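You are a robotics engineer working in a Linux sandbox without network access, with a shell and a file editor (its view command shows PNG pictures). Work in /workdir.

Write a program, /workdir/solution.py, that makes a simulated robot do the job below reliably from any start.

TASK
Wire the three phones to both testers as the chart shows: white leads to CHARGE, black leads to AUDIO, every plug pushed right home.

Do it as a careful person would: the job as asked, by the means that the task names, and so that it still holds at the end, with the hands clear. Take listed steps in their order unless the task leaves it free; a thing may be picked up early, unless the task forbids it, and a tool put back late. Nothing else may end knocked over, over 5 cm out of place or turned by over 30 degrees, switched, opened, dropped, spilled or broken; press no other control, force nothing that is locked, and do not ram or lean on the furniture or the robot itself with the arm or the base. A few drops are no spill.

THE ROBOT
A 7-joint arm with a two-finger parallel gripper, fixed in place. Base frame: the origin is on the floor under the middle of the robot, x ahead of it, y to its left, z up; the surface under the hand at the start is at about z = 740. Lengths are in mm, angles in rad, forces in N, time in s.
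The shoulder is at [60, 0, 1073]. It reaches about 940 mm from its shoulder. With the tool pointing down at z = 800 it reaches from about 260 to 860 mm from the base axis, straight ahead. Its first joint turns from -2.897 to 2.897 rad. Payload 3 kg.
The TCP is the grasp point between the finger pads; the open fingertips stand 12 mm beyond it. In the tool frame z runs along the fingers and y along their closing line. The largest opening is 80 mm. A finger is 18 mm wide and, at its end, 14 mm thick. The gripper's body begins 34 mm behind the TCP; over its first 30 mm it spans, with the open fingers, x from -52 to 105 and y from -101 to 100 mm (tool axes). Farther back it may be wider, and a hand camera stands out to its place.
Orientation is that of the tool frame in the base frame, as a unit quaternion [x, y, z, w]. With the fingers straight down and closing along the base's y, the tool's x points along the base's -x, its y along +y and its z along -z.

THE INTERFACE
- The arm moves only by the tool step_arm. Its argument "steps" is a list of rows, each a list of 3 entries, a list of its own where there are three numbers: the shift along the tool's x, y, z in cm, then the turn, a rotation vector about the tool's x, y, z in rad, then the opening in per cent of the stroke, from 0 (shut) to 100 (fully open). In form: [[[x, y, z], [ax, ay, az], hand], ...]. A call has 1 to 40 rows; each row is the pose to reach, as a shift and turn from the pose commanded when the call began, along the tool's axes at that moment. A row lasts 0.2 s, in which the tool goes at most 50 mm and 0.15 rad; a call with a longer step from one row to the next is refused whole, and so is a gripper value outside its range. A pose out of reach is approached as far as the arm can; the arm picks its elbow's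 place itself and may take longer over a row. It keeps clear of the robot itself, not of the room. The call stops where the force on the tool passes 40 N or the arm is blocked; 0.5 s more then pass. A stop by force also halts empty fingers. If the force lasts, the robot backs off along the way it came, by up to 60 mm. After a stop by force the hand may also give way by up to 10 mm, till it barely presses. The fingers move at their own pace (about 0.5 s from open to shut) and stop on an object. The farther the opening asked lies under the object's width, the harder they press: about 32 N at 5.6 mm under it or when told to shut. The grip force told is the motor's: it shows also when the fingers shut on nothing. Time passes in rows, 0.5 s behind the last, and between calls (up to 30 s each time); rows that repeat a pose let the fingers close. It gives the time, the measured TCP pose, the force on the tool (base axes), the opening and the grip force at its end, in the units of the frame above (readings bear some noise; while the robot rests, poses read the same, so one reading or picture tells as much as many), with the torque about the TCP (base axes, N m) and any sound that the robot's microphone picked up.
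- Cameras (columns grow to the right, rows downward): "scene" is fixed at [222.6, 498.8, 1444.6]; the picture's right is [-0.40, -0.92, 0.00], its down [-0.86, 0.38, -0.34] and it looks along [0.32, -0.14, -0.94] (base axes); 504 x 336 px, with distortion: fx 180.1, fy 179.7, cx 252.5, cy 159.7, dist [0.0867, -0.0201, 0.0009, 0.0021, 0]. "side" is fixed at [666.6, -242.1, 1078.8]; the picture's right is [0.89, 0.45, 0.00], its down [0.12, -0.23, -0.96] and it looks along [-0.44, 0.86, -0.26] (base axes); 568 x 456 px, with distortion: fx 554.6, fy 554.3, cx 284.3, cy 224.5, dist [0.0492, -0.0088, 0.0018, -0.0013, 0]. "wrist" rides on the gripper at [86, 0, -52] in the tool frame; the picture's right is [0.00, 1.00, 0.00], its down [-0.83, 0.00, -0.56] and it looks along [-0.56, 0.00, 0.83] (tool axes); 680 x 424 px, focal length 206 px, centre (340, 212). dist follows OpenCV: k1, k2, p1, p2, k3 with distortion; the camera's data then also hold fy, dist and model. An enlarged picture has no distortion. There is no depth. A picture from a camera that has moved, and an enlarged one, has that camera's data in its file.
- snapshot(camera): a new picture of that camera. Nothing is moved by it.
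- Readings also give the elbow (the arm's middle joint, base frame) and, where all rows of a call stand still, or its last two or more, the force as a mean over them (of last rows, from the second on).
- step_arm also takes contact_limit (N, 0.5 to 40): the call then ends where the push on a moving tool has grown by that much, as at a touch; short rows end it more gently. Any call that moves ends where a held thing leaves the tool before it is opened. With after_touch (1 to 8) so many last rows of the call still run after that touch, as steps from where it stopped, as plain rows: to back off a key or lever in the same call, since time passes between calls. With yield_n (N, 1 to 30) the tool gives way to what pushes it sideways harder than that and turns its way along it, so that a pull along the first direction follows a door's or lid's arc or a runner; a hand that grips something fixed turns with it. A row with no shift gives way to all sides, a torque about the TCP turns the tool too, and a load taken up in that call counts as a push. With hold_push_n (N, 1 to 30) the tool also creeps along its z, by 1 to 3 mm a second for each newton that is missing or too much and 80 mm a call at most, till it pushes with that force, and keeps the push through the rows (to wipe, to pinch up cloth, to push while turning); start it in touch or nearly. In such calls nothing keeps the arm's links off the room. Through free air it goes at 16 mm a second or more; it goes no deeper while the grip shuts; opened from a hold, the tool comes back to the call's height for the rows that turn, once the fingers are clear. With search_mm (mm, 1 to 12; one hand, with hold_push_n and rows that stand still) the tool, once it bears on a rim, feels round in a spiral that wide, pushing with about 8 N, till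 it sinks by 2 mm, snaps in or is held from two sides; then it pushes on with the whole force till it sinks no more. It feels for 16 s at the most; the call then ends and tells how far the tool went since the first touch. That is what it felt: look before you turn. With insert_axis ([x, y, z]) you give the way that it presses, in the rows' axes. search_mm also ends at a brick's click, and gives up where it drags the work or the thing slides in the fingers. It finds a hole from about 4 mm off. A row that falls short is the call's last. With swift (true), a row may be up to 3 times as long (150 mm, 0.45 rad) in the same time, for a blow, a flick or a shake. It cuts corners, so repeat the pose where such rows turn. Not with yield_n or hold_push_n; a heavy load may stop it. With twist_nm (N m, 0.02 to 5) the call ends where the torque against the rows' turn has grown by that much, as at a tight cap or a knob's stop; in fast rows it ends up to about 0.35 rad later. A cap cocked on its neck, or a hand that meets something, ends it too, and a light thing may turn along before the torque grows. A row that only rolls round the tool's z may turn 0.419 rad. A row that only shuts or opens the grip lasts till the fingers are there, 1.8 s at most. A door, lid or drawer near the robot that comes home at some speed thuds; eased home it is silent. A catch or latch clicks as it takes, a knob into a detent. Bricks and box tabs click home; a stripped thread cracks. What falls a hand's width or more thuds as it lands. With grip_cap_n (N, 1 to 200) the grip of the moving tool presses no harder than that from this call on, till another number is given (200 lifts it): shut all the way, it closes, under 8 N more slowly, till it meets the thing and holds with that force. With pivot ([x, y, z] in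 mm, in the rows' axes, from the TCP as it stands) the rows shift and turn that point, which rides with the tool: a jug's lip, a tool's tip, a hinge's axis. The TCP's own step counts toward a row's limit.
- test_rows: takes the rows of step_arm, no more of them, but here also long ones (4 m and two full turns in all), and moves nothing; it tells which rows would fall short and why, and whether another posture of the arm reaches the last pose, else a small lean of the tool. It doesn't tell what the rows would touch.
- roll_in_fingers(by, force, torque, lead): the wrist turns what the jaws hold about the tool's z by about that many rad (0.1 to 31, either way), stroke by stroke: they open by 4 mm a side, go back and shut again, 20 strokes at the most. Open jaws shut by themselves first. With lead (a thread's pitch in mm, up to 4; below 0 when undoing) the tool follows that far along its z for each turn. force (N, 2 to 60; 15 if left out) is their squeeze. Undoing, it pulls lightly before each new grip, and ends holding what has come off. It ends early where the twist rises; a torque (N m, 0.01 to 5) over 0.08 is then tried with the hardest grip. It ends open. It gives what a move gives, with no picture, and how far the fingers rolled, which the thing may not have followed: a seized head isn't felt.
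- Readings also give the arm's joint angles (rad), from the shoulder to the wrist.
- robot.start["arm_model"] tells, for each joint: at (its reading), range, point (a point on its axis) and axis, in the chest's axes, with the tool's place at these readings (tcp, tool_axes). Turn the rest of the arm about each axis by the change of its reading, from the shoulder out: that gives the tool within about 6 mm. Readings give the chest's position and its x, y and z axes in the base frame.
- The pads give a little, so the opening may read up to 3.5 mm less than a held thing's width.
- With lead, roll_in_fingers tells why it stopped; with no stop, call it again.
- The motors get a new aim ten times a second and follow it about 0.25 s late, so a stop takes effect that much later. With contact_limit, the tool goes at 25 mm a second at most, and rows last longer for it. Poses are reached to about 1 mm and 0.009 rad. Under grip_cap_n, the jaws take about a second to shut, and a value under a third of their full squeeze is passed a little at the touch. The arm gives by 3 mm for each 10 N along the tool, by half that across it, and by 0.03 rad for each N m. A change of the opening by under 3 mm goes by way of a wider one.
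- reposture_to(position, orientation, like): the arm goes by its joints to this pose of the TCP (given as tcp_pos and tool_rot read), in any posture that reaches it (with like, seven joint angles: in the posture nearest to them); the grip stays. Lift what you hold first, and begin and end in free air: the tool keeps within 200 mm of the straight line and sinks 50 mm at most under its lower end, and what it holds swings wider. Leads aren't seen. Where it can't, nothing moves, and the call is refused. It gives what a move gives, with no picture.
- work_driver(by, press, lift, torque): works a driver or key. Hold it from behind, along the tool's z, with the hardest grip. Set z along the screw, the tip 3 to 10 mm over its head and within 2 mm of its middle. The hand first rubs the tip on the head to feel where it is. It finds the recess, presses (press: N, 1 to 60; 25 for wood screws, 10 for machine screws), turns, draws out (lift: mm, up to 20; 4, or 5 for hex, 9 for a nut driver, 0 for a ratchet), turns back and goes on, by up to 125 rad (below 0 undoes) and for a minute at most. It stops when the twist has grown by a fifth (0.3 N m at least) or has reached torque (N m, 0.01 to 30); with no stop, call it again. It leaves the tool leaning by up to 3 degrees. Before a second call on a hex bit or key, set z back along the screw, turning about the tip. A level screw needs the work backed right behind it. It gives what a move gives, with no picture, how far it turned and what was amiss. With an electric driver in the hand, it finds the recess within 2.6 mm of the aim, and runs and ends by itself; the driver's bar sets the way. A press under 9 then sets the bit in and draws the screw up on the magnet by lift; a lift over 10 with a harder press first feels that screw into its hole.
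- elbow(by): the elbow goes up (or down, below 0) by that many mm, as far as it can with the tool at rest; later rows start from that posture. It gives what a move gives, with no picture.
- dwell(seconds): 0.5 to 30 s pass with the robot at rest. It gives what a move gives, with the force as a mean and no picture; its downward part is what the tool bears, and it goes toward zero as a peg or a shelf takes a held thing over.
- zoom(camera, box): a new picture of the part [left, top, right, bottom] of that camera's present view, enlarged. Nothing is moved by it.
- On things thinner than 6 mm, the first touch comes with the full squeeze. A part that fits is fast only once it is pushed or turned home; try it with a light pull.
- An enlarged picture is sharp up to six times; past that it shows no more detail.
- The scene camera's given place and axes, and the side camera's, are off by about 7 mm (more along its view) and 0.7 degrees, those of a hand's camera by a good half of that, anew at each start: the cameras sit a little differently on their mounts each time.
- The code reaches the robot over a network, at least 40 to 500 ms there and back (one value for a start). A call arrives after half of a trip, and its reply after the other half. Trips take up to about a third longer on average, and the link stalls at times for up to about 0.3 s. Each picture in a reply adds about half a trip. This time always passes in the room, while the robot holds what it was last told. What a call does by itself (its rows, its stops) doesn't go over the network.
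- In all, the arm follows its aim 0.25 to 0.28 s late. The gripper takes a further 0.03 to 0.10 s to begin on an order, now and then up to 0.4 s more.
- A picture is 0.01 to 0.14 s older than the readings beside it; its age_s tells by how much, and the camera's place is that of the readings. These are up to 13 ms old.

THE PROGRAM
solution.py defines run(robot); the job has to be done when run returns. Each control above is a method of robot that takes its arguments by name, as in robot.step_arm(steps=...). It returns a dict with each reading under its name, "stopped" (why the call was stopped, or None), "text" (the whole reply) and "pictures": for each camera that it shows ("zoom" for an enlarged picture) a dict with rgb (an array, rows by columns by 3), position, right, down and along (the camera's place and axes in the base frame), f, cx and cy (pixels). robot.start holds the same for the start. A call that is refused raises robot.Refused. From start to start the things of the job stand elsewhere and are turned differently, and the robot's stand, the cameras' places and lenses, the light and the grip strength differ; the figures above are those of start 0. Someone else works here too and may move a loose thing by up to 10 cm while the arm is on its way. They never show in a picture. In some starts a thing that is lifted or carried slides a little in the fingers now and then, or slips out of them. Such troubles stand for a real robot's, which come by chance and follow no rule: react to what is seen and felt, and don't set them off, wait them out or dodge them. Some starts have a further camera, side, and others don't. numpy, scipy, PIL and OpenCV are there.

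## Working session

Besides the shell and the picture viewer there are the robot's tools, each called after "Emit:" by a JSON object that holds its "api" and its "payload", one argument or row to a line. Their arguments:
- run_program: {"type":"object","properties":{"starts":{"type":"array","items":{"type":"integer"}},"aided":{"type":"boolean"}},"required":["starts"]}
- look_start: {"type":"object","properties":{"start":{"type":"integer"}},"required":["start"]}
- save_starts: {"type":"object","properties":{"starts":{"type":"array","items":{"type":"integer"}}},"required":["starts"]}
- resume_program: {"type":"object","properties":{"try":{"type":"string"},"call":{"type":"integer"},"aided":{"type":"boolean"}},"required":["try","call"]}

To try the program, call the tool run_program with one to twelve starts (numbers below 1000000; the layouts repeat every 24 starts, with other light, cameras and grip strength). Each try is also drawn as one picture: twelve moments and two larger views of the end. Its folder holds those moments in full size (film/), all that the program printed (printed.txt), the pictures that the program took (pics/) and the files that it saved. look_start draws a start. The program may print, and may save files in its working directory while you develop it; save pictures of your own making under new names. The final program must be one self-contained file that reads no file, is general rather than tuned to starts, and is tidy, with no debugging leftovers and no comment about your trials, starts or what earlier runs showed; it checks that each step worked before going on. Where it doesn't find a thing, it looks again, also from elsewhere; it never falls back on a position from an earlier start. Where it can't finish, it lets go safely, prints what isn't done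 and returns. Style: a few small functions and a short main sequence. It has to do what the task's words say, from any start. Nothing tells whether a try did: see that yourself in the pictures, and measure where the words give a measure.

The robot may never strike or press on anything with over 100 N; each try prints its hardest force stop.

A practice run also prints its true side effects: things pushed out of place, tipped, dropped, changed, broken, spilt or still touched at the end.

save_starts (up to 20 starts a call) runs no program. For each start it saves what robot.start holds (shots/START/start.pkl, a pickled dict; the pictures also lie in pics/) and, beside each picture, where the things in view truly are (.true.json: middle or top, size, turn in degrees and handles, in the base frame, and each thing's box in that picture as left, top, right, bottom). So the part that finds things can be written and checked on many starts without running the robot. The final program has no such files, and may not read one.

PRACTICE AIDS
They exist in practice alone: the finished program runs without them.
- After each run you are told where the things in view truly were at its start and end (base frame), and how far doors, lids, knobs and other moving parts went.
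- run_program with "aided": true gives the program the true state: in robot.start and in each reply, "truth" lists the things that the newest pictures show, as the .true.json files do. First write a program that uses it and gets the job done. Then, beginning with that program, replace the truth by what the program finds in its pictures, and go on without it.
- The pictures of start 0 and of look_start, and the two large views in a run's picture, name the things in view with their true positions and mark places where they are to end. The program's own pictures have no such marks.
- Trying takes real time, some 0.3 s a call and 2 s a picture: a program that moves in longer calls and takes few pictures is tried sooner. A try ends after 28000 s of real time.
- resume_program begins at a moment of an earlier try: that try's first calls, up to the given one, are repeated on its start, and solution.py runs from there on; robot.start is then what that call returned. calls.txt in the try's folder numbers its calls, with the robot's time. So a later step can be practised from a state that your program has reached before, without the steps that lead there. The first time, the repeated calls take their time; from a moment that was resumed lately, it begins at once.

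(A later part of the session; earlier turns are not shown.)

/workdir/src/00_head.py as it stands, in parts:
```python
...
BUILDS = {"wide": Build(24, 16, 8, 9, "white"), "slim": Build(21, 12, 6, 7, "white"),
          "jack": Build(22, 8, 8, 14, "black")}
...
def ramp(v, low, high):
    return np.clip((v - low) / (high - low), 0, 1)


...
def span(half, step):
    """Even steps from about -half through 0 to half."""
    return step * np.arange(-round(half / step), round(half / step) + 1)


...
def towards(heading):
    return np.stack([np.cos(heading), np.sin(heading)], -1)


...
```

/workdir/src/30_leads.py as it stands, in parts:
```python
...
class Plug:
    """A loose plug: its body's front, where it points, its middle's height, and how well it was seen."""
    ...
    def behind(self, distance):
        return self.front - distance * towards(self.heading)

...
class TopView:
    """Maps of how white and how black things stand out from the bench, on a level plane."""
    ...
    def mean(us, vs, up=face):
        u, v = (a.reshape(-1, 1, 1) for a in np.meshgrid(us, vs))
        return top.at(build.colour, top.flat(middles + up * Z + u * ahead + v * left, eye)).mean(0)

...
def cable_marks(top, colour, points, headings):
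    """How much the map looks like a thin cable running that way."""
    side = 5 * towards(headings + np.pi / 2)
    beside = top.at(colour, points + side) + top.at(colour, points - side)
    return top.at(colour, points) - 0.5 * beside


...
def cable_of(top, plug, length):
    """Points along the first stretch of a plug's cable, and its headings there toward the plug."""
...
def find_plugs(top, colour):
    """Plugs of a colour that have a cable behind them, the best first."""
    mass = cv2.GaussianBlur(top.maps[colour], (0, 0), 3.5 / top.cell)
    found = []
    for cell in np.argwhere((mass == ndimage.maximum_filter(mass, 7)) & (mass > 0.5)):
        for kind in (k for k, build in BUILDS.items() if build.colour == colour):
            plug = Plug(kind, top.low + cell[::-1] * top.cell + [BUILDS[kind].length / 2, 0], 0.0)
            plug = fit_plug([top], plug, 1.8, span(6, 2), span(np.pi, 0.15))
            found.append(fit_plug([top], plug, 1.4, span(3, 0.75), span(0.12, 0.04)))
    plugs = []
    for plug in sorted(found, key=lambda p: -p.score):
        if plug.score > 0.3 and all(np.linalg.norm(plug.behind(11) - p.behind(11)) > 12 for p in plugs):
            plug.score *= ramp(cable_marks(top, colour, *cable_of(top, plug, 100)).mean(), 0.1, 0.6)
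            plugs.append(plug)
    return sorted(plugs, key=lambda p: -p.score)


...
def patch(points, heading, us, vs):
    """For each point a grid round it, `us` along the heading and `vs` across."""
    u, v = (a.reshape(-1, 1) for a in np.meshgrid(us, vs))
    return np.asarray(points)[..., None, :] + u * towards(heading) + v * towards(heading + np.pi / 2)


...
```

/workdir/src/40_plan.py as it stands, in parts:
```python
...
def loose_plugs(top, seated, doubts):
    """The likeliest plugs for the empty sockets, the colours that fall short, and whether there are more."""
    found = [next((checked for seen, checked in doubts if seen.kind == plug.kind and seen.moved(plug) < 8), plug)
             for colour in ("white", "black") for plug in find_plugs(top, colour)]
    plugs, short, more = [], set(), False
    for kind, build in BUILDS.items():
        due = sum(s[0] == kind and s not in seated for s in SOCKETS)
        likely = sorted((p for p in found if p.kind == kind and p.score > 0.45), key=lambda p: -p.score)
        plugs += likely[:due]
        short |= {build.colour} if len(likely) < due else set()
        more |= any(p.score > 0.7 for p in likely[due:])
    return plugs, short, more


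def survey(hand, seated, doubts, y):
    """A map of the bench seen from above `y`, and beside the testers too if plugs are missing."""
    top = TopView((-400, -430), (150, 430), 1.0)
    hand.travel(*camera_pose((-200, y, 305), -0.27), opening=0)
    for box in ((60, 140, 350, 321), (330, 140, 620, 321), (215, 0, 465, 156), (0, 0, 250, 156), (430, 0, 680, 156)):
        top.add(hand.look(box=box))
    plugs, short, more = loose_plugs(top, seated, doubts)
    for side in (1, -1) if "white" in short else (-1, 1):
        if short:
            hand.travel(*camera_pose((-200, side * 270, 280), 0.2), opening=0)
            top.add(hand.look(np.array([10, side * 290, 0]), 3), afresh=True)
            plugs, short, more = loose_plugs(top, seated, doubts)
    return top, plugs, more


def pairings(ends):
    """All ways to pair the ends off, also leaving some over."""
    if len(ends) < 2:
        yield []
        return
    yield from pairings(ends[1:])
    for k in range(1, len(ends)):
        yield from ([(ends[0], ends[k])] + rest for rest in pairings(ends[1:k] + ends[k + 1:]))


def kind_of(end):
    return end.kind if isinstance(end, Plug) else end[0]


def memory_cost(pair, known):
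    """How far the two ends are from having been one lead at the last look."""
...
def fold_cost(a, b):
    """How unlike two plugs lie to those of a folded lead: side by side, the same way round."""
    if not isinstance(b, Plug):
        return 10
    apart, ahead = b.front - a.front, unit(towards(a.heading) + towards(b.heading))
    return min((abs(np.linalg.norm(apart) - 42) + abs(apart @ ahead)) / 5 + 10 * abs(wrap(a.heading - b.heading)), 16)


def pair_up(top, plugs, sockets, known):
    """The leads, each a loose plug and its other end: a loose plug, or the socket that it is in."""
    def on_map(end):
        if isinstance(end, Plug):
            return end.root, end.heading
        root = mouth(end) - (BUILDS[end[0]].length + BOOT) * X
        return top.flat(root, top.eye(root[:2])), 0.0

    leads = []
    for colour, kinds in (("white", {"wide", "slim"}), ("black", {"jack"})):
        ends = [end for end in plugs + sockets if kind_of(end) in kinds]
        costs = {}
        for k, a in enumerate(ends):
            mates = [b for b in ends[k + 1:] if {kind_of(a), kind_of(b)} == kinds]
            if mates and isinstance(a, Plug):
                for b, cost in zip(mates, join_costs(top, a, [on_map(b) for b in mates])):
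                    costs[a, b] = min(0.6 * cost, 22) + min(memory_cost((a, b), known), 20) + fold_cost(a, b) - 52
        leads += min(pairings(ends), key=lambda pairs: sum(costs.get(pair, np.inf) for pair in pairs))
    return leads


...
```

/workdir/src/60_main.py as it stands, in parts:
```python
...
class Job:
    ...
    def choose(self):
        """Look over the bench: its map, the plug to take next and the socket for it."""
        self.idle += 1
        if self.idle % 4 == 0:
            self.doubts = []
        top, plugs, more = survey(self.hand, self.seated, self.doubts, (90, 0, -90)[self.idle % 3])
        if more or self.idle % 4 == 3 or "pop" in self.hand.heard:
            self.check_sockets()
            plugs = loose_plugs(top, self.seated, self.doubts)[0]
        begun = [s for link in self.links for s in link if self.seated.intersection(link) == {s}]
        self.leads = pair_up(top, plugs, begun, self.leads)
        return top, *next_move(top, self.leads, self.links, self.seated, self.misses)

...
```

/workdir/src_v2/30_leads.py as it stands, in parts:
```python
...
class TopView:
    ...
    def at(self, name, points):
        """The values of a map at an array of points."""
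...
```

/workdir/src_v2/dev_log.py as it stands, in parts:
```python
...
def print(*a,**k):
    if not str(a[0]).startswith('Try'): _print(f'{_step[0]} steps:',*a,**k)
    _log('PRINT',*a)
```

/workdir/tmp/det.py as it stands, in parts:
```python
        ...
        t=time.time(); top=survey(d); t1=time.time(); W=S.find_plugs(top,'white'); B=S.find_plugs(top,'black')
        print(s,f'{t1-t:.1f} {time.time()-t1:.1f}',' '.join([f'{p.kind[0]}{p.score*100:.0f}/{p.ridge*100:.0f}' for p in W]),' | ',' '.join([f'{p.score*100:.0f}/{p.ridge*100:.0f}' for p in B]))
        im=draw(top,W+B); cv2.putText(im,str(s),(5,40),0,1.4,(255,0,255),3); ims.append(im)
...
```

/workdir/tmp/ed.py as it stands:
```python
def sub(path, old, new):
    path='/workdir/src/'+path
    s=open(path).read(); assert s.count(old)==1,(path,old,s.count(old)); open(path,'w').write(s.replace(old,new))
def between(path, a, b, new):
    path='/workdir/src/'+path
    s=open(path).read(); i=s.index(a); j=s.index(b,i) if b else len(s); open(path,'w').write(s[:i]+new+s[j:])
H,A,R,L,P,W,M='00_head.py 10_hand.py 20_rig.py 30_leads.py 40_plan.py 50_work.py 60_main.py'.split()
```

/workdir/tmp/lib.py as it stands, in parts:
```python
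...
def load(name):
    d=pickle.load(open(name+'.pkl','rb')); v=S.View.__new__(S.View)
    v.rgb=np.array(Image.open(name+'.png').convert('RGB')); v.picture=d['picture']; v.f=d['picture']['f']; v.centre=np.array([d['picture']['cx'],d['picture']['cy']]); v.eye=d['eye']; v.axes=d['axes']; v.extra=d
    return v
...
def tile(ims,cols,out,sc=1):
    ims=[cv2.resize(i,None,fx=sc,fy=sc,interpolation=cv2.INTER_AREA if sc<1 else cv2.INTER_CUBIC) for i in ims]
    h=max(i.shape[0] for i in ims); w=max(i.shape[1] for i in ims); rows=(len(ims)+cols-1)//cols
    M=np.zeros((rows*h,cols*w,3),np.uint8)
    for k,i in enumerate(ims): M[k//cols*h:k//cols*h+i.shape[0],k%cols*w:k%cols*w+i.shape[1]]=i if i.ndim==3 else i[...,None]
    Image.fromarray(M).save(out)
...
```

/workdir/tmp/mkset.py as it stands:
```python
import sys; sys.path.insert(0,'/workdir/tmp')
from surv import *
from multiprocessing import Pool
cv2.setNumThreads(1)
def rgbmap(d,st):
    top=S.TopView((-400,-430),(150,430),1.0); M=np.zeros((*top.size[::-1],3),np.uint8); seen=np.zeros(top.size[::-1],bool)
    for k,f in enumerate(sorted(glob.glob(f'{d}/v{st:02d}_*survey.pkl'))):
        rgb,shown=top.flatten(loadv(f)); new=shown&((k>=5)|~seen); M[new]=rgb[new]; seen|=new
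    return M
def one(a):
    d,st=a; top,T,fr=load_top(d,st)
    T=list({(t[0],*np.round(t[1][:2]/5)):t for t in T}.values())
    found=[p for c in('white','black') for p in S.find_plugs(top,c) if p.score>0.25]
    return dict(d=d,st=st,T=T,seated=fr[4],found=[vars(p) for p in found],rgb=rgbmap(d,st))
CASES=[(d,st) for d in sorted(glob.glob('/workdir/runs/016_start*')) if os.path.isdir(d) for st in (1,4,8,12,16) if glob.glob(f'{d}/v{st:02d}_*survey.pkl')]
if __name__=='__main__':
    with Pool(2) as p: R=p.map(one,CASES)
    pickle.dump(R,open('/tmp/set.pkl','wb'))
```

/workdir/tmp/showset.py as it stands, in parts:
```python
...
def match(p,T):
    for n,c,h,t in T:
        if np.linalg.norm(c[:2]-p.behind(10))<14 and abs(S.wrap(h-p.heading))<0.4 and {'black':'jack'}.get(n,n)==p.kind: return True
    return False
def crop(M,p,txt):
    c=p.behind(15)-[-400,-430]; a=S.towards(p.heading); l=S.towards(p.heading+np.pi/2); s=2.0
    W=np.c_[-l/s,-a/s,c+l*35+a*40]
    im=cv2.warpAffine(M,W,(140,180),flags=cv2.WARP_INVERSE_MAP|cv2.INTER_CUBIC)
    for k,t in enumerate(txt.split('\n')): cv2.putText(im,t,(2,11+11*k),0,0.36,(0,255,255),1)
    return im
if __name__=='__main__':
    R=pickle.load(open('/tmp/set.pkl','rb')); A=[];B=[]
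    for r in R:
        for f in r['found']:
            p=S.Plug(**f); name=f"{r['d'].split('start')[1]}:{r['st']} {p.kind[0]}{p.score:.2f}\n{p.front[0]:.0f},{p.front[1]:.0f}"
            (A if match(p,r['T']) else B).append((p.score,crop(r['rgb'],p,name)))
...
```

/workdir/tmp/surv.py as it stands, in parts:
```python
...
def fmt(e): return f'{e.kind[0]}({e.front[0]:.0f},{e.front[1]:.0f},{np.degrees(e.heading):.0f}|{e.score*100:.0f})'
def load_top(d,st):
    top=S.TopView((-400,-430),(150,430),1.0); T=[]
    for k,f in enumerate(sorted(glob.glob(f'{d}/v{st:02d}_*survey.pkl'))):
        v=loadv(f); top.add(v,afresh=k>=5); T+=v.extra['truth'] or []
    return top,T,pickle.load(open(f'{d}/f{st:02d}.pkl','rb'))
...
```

View /tmp/a.png

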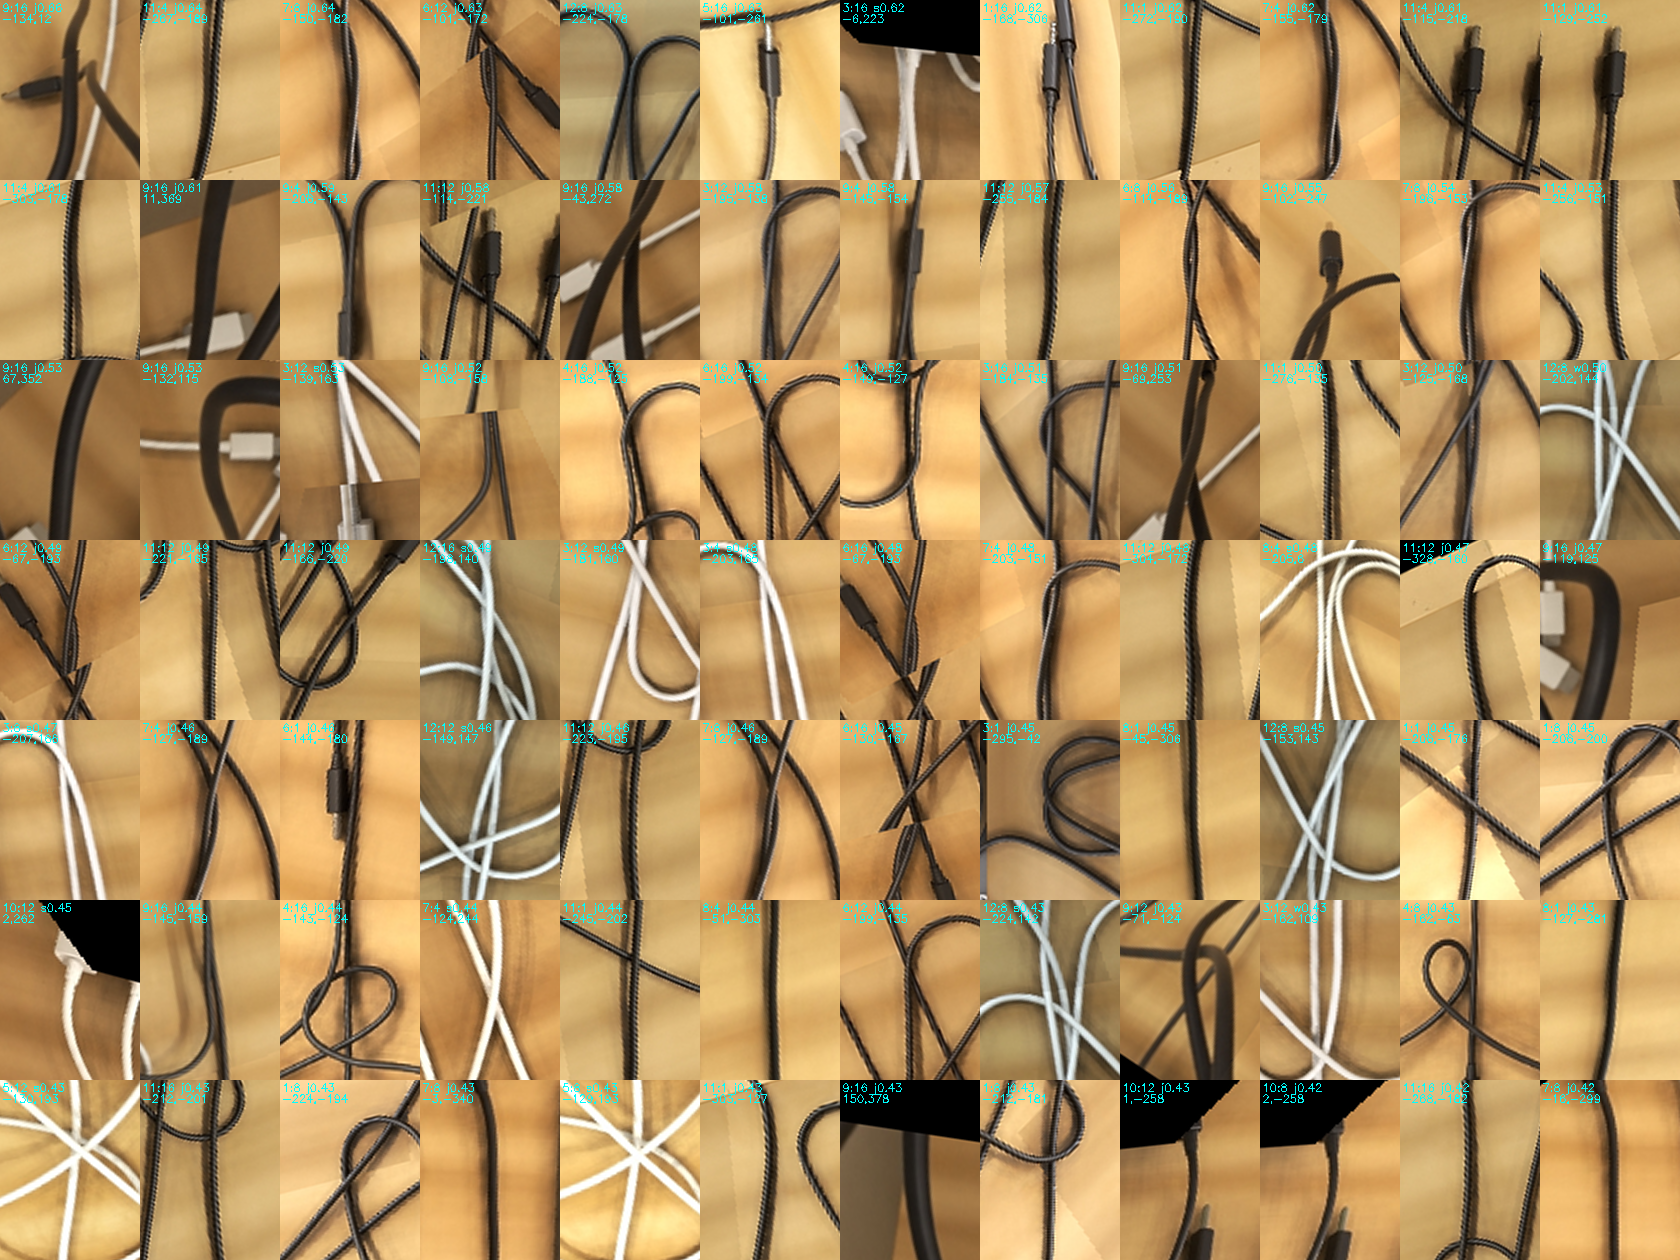

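```bash
cd /workdir/tmp && cat > t5.py <<'E'
from showset import *
R=pickle.load(open('/tmp/set.pkl','rb')); B=[]
for r in R:
    top,_,_=load_top(r['d'],r['st'])
    for f in r['found']:
        p=S.Plug(**f)
        if p.front[1]>-365 and p.score>0.38:
            b=S.BUILDS[p.kind]
            P=S.patch(p.front,p.heading,np.arange(-50,31.),np.arange(-12,13.)).reshape(25,81,2)
            B.append(dict(p=f,true=match(p,r['T']),patch=top.at(b.colour,P),seen=top.at('seen',P),im=crop(r['rgb'],p,f"{r['d'].split('start')[1]}:{r['st']} {p.kind[0]}{p.score:.2f}")))
pickle.dump(B,open('/tmp/set2.pkl','wb'))
E
python t5.py
cat > t6.py <<'E'
from showset import *
B=pickle.load(open('/tmp/set2.pkl','rb'))
for b in B:
    P=b['patch']; bl=S.BUILDS[b['p']['kind']]
    ahead=P[12-3:12+4,50+2:50+bl.tip+8]
    b['thr']=np.sort(ahead.max(0))[:3].mean()
    b['s']=b['p']['score']*(1-0.5*b['thr'])
    cv2.putText(b['im'],f"{b['s']:.2f} t{b['thr']:.1f}",(2,24),0,0.4,(255,255,255),1)
A=sorted([b for b in B if b['true']],key=lambda b:b['s']); U=sorted([b for b in B if not b['true']],key=lambda b:-b['s'])
print(np.histogram([a['s'] for a in A],np.arange(0.1,1.01,0.1))[0],np.histogram([a['s'] for a in U],np.arange(0.1,1.01,0.1))[0])
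tile([a['im'] for a in A[:12]]+[b['im'] for b in U if b['s']<0.68][:72],12,'/tmp/a.png')
E
python t6.py
```

```text
[  0   0   0   1   4   4  17  55 266] [13 60 30 34  7 17 29 28 17]
```

View /tmp/a.png

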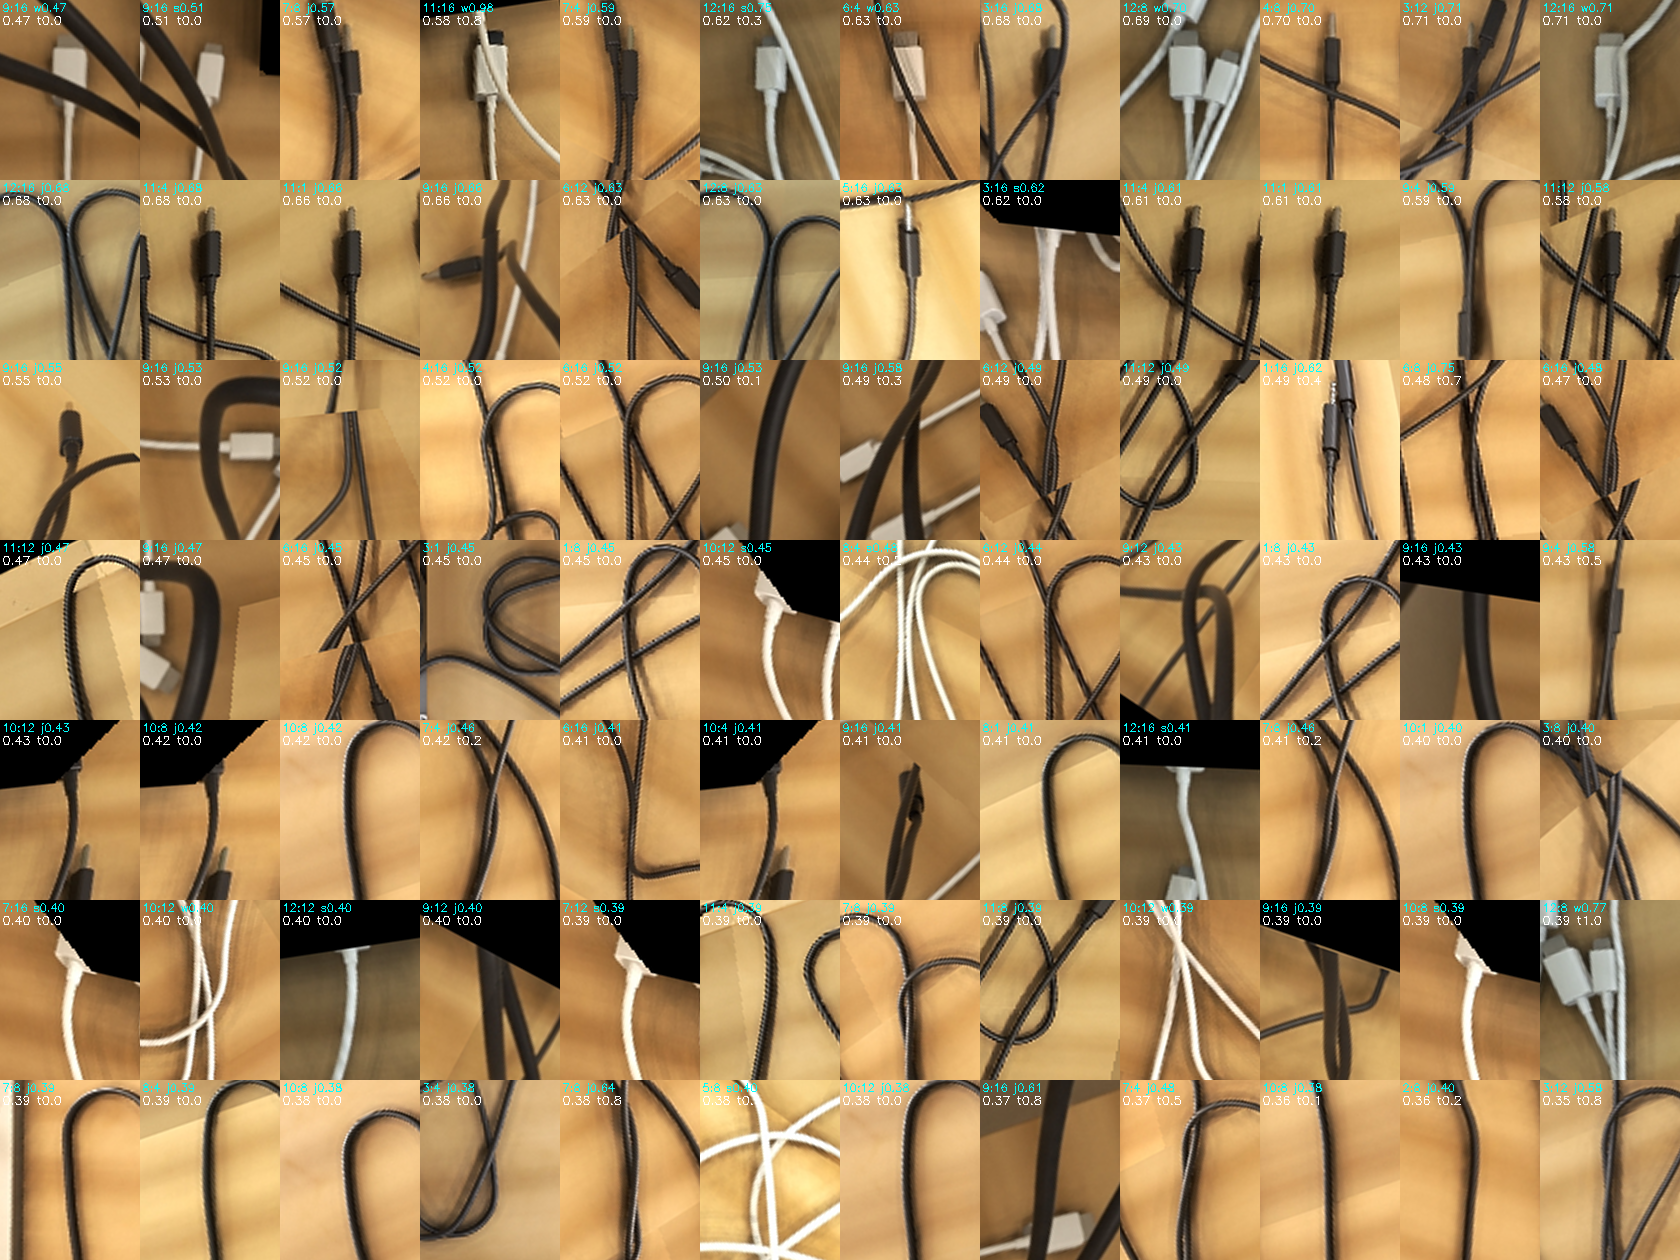

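```bash
cd /workdir/tmp && cat > t6.py <<'E'
from showset import *
from scipy import ndimage
B=pickle.load(open('/tmp/set2.pkl','rb'))
for b in B:
    P=b['patch']; bl=S.BUILDS[b['p']['kind']]
    a=np.arange(-1.4,1.41,0.1)[:,None]; r=np.array([5,7,9,11])
    ring=ndimage.map_coordinates(P,[12+r*np.sin(a),50+r*np.cos(a)],order=1)
    b['thr']=ring.max(0).min()
    b['s']=b['p']['score']*(1-0.25*b['thr'])
    cv2.putText(b['im'],f"{b['s']:.2f} t{b['thr']:.1f}",(2,24),0,0.4,(255,255,255),1)
A=sorted([b for b in B if b['true']],key=lambda b:b['s']); U=sorted([b for b in B if not b['true']],key=lambda b:-b['s'])
print(np.histogram([a['s'] for a in A],np.arange(0.1,1.01,0.1))[0],np.histogram([a['s'] for a in U],np.arange(0.1,1.01,0.1))[0])
tile([a['im'] for a in A[:12]]+[b['im'] for b in U if b['s']<0.66][:48],12,'/tmp/a.png')
E
python t6.py
```

```text
[  0   0   0   3   6   7  36  71 224] [ 0 32 85 25 13 14 36 17 13]
```

View /tmp/a.png

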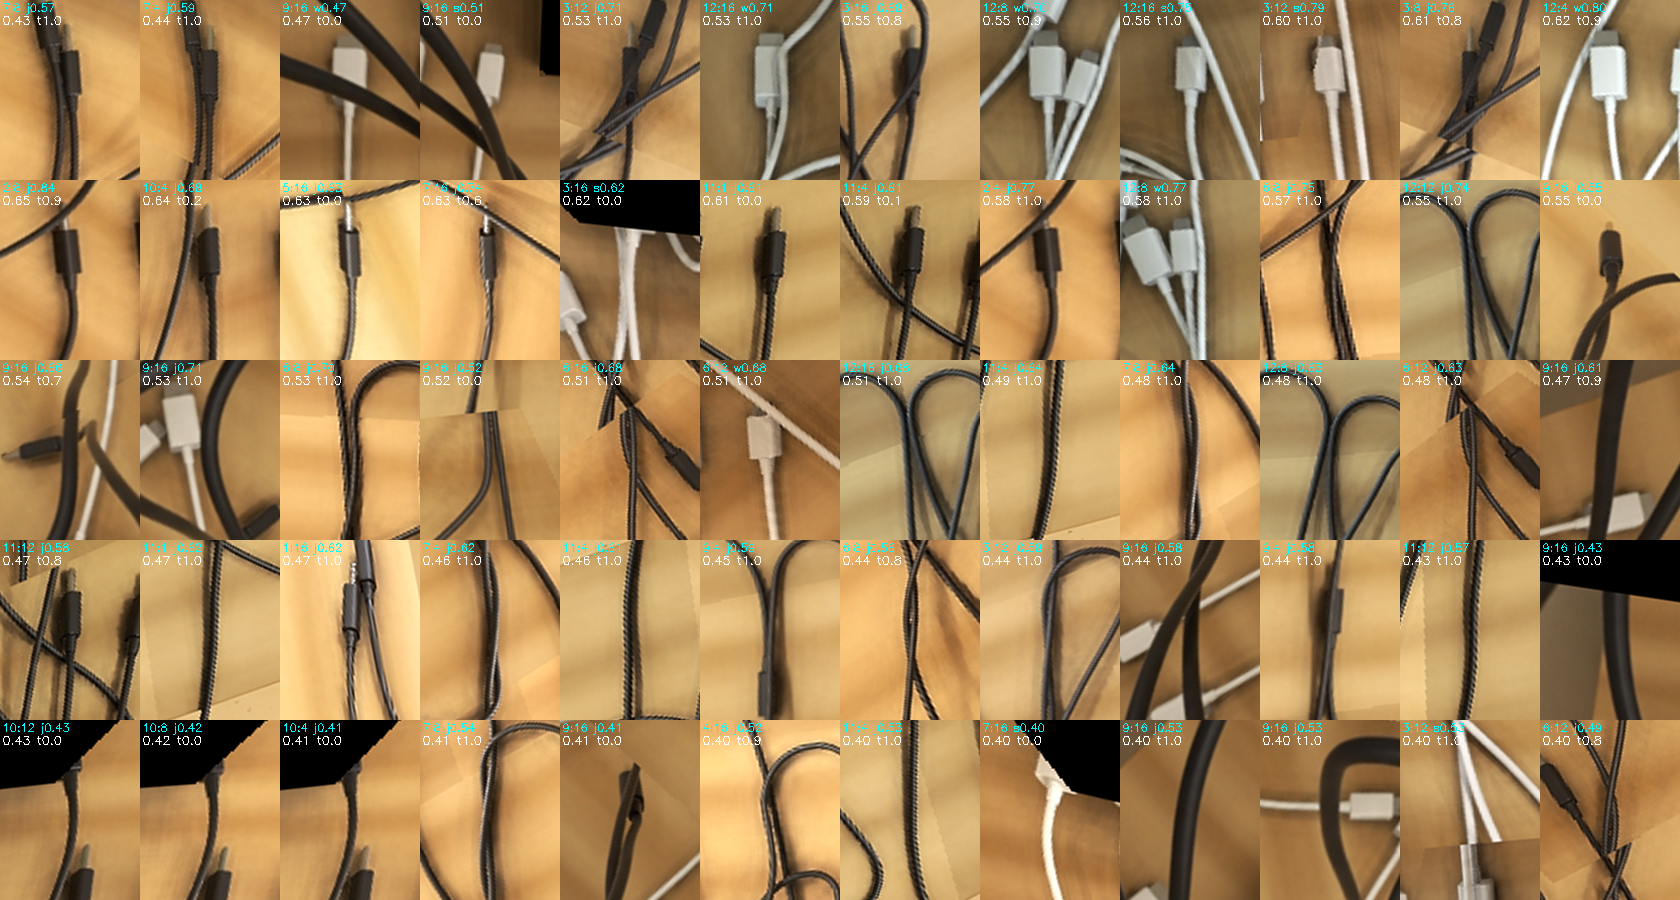

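```bash
cd /workdir/tmp && cat > e1.py <<'E'
from ed import *
sub(L,'''            plug.score *= ramp(cable_marks(top, colour, *cable_of(top, plug, 100)).mean(), 0.1, 0.6)
''','''            ring = plug.front + np.array([5, 7, 9, 11])[:, None, None] * towards(plug.heading + span(1.4, 0.1))
            runs_on = np.maximum(top.at(colour, ring), 1 - top.at("seen", ring)).max(1).min()
            plug.score *= (1 - runs_on / 4) * ramp(cable_marks(top, colour, *cable_of(top, plug, 100)).mean(), 0.1, 0.6)
''')
sub(L,'"""Plugs of a colour that have a cable behind them, the best first."""','"""Plugs of a colour, the best first: those with a cable behind them and none ahead."""')
sub(L,'if plug.score > 0.3 and all','if plug.score > 0.35 and all')
sub(P,'''        likely = sorted((p for p in found if p.kind == kind and p.score > 0.45), key=lambda p: -p.score)
        plugs += likely[:due]
        short |= {build.colour} if len(likely) < due else set()
        more |= any(p.score > 0.7 for p in likely[due:])
''','''        likely = sorted((p for p in found if p.kind == kind and p.score > 0.38), key=lambda p: -p.score)
        plugs += likely[:due + min(due, 2)]
        short |= {build.colour} if sum(p.score > 0.58 for p in likely) < due else set()
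        more |= any(p.score > 0.7 for p in likely[due:])
''')
sub(P,'TopView((-400, -430), (150, 430), 1.0)','TopView((-400, -372), (150, 430), 1.0)')
between(P,'def pairings(ends)','def kind_of','''def pairings(ends, most):
    """All ways to make up to so many pairs of the ends."""
    if len(ends) < 2 or most == 0:
        yield []
        return
    yield from pairings(ends[1:], most)
    for k in range(1, len(ends)):
        yield from ([(ends[0], ends[k])] + rest for rest in pairings(ends[1:k] + ends[k + 1:], most - 1))


''')
sub(P,'def pair_up(top, plugs, sockets, known):','def pair_up(top, plugs, links, seated, known):')
sub(P,'''    leads = []
    for colour, kinds in (("white", {"wide", "slim"}), ("black", {"jack"})):
        ends = [end for end in plugs + sockets if kind_of(end) in kinds]
''','''    leads = []
    for kinds in ({"wide", "slim"}, {"jack"}):
        due = [link for link in links if kind_of(link[0]) in kinds and not seated.issuperset(link)]
        ends = [plug for plug in plugs if plug.kind in kinds] + [s for link in due for s in link if s in seated]
''')
sub(P,'''                    costs[a, b] = min(0.6 * cost, 22) + min(memory_cost((a, b), known), 20) + fold_cost(a, b) - 52
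        leads += min(pairings(ends), key''','''                    doubt = sum(25 * max(0.75 - end.score, 0) for end in (a, b) if isinstance(end, Plug))
                    costs[a, b] = min(0.6 * cost, 22) + min(memory_cost((a, b), known), 20) + fold_cost(a, b) + doubt - 52
        leads += min(pairings(ends, len(due)), key''')
sub(M,'''        begun = [s for link in self.links for s in link if self.seated.intersection(link) == {s}]
        self.leads = pair_up(top, plugs, begun, self.leads)
''','''        self.leads = pair_up(top, plugs, self.links, self.seated, self.leads)
''')
E
python e1.py && sed -i 's/(-400,-430),(150,430)/(-400,-372),(150,430)/' surv.py mkset.py && sed -i 's/\[-400,-430\]/[-400,-372]/' showset.py
cat > t7.py <<'E'
from surv import *
from multiprocessing import Pool
cv2.setNumThreads(1)
links=[(('wide', 166.0), ('slim', 89.0)), (('wide', 230.0), ('slim', 3.0)), (('wide', 198.0), ('slim', -83.0)), (('jack', -198.0), ('jack', 62.0)), (('jack', -230.0), ('jack', -24.0)), (('jack', -166.0), ('jack', -110.0))]
def f2(e): return fmt(e) if isinstance(e,S.Plug) else f'[{e[0][0]}{e[1]:.0f}]'
def one(a):
    d,st=a; top,T,fr=load_top(d,st); seated=fr[4]; t=time.process_time()
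    plugs,short,more=S.loose_plugs(top,seated,[])
    leads=S.pair_up(top,plugs,links,seated,[])
    due=sum(not seated.issuperset(l) for l in links)
    used=[e for l in leads for e in l]
    low=[l for l in leads if any(isinstance(e,S.Plug) and e.score<0.6 for e in l)]
    left=[p for p in plugs if p not in used and p.score>0.55]
    if low or left or len(leads)<due or more: return f"{d.split('start')[1]}:{st} {time.process_time()-t:.0f}s {len(leads)}/{due} {'more' if more else ''} "+' '.join(f2(a)+'~'+f2(b) for a,b in low)+(' LEFT '+' '.join(map(f2,left)) if left else '')
from mkset import CASES
if __name__=='__main__':
    with Pool(2) as p: print('\n'.join(r for r in p.map(one,CASES) if r))
E
time python t7.py
```

```text
1:8 3s 2/4   LEFT w(-109,44,13|74) s(-106,-61,-9|97) j(-125,-290,-60|77)
1:12 2s 3/4  
1:16 2s 2/4  
11:1 5s 6/6  j(-120,-214,-26|65)~j(-131,-254,-19|60)
11:4 5s 6/6  j(-130,-255,-28|68)~j(-115,-218,-17|59)
11:12 3s 4/4  j(-129,-255,-34|69)~j(-114,-221,-23|45)
12:4 4s 5/5  w(-115,141,17|60)~s(-104,104,11|98)
12:8 3s 1/3   LEFT w(-83,123,-19|58) j(-50,-266,11|72)
12:12 4s 2/3   LEFT j(-50,-266,11|73)
12:16 3s 0/2   LEFT w(14,331,45|76) s(-61,182,-11|56) j(-50,-266,11|73)
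3:8 4s 3/4  
3:12 5s 3/4  w(-60,160,0|71)~s(-61,116,-6|60) j(-30,-179,2|79)~j(-58,-174,22|53)
3:16 5s 3/4  j(-46,-183,-2|82)~j(-66,-233,-32|54)
5:4 6s 5/6   LEFT s(-110,297,82|99)
5:8 5s 3/4   LEFT w(-56,141,11|84) s(-106,300,84|100)
5:12 4s 1/3   LEFT w(-54,139,11|82) s(-106,300,84|100)
5:16 3s 1/4 more  LEFT s(-106,300,84|99) s(-46,137,4|77)
6:1 5s 6/6  j(-112,-224,11|71)~j(-121,-179,0|43)
6:4 4s 4/5   LEFT j(-133,-205,-60|73)
6:8 5s 5/5  j(-136,-174,-5|56)~[j62]
6:12 4s 3/4  j(-67,-193,-28|39)~[j62] LEFT w(-47,228,-34|88)
6:16 4s 3/4  
7:4 7s 3/5   LEFT s(-87,129,-23|99)
7:8 5s 3/3  j(-30,-143,39|73)~j(-46,-166,23|43)
8:1 6s 6/6  j(13,-325,-17|78)~j(18,-283,-22|52)
8:4 4s 5/5  j(13,-325,-17|72)~j(18,-282,-17|52)
8:8 3s 3/3  j(12,-325,-17|80)~j(16,-281,-17|54)
8:12 2s 3/3  j(13,-325,-17|75)~j(16,-281,-17|52)
9:4 5s 5/5  j(-145,-154,-6|44)~[j-198]
9:16 6s 2/5  w(9,318,-4|47)~s(6,277,2|51)
real	2m26.929s
user	4m28.560s
sys	0m1.406s
```

```bash
cd /workdir/tmp && cat > sv2.py <<'E'
from t7 import *
from mkset import rgbmap
def draw(a):
    d,st=a; top,T,fr=load_top(d,st); seated=fr[4]; M=rgbmap(d,st)
    plugs,short,more=S.loose_plugs(top,seated,[])
    M=np.ascontiguousarray(M.transpose(1,0,2)[::-1,::-1]); px=lambda p:(int(429-p[1]),int(149-p[0]))
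    for p in plugs:
        cv2.arrowedLine(M,px(p.behind(-14)),px(p.behind(-30)),(255,0,0),1,tipLength=0.4); cv2.putText(M,f'{p.kind[0]}{p.score*100:.0f}',px(p.behind(-34)),0,0.4,(0,0,255),1)
    for n,c,h,t in T: cv2.circle(M,px(c),2,(0,255,0),-1)
    cv2.putText(M,f"{d.split('start')[1]}:{st} "+' '.join(map(f2,seated)),(5,80),0,0.45,(255,255,255),1)
    return M[60:490]
if __name__=='__main__':
    C=[(f'/workdir/runs/{sys.argv[1]}_start'+a.split(':')[0],int(a.split(':')[1])) for a in sys.argv[2:]]
    with Pool(2) as p: tile(p.map(draw,C),2,'/tmp/a.png')
E
python sv2.py 016 1:8 12:8 5:4 6:4 7:4 3:8
```

```text
(no output)
```

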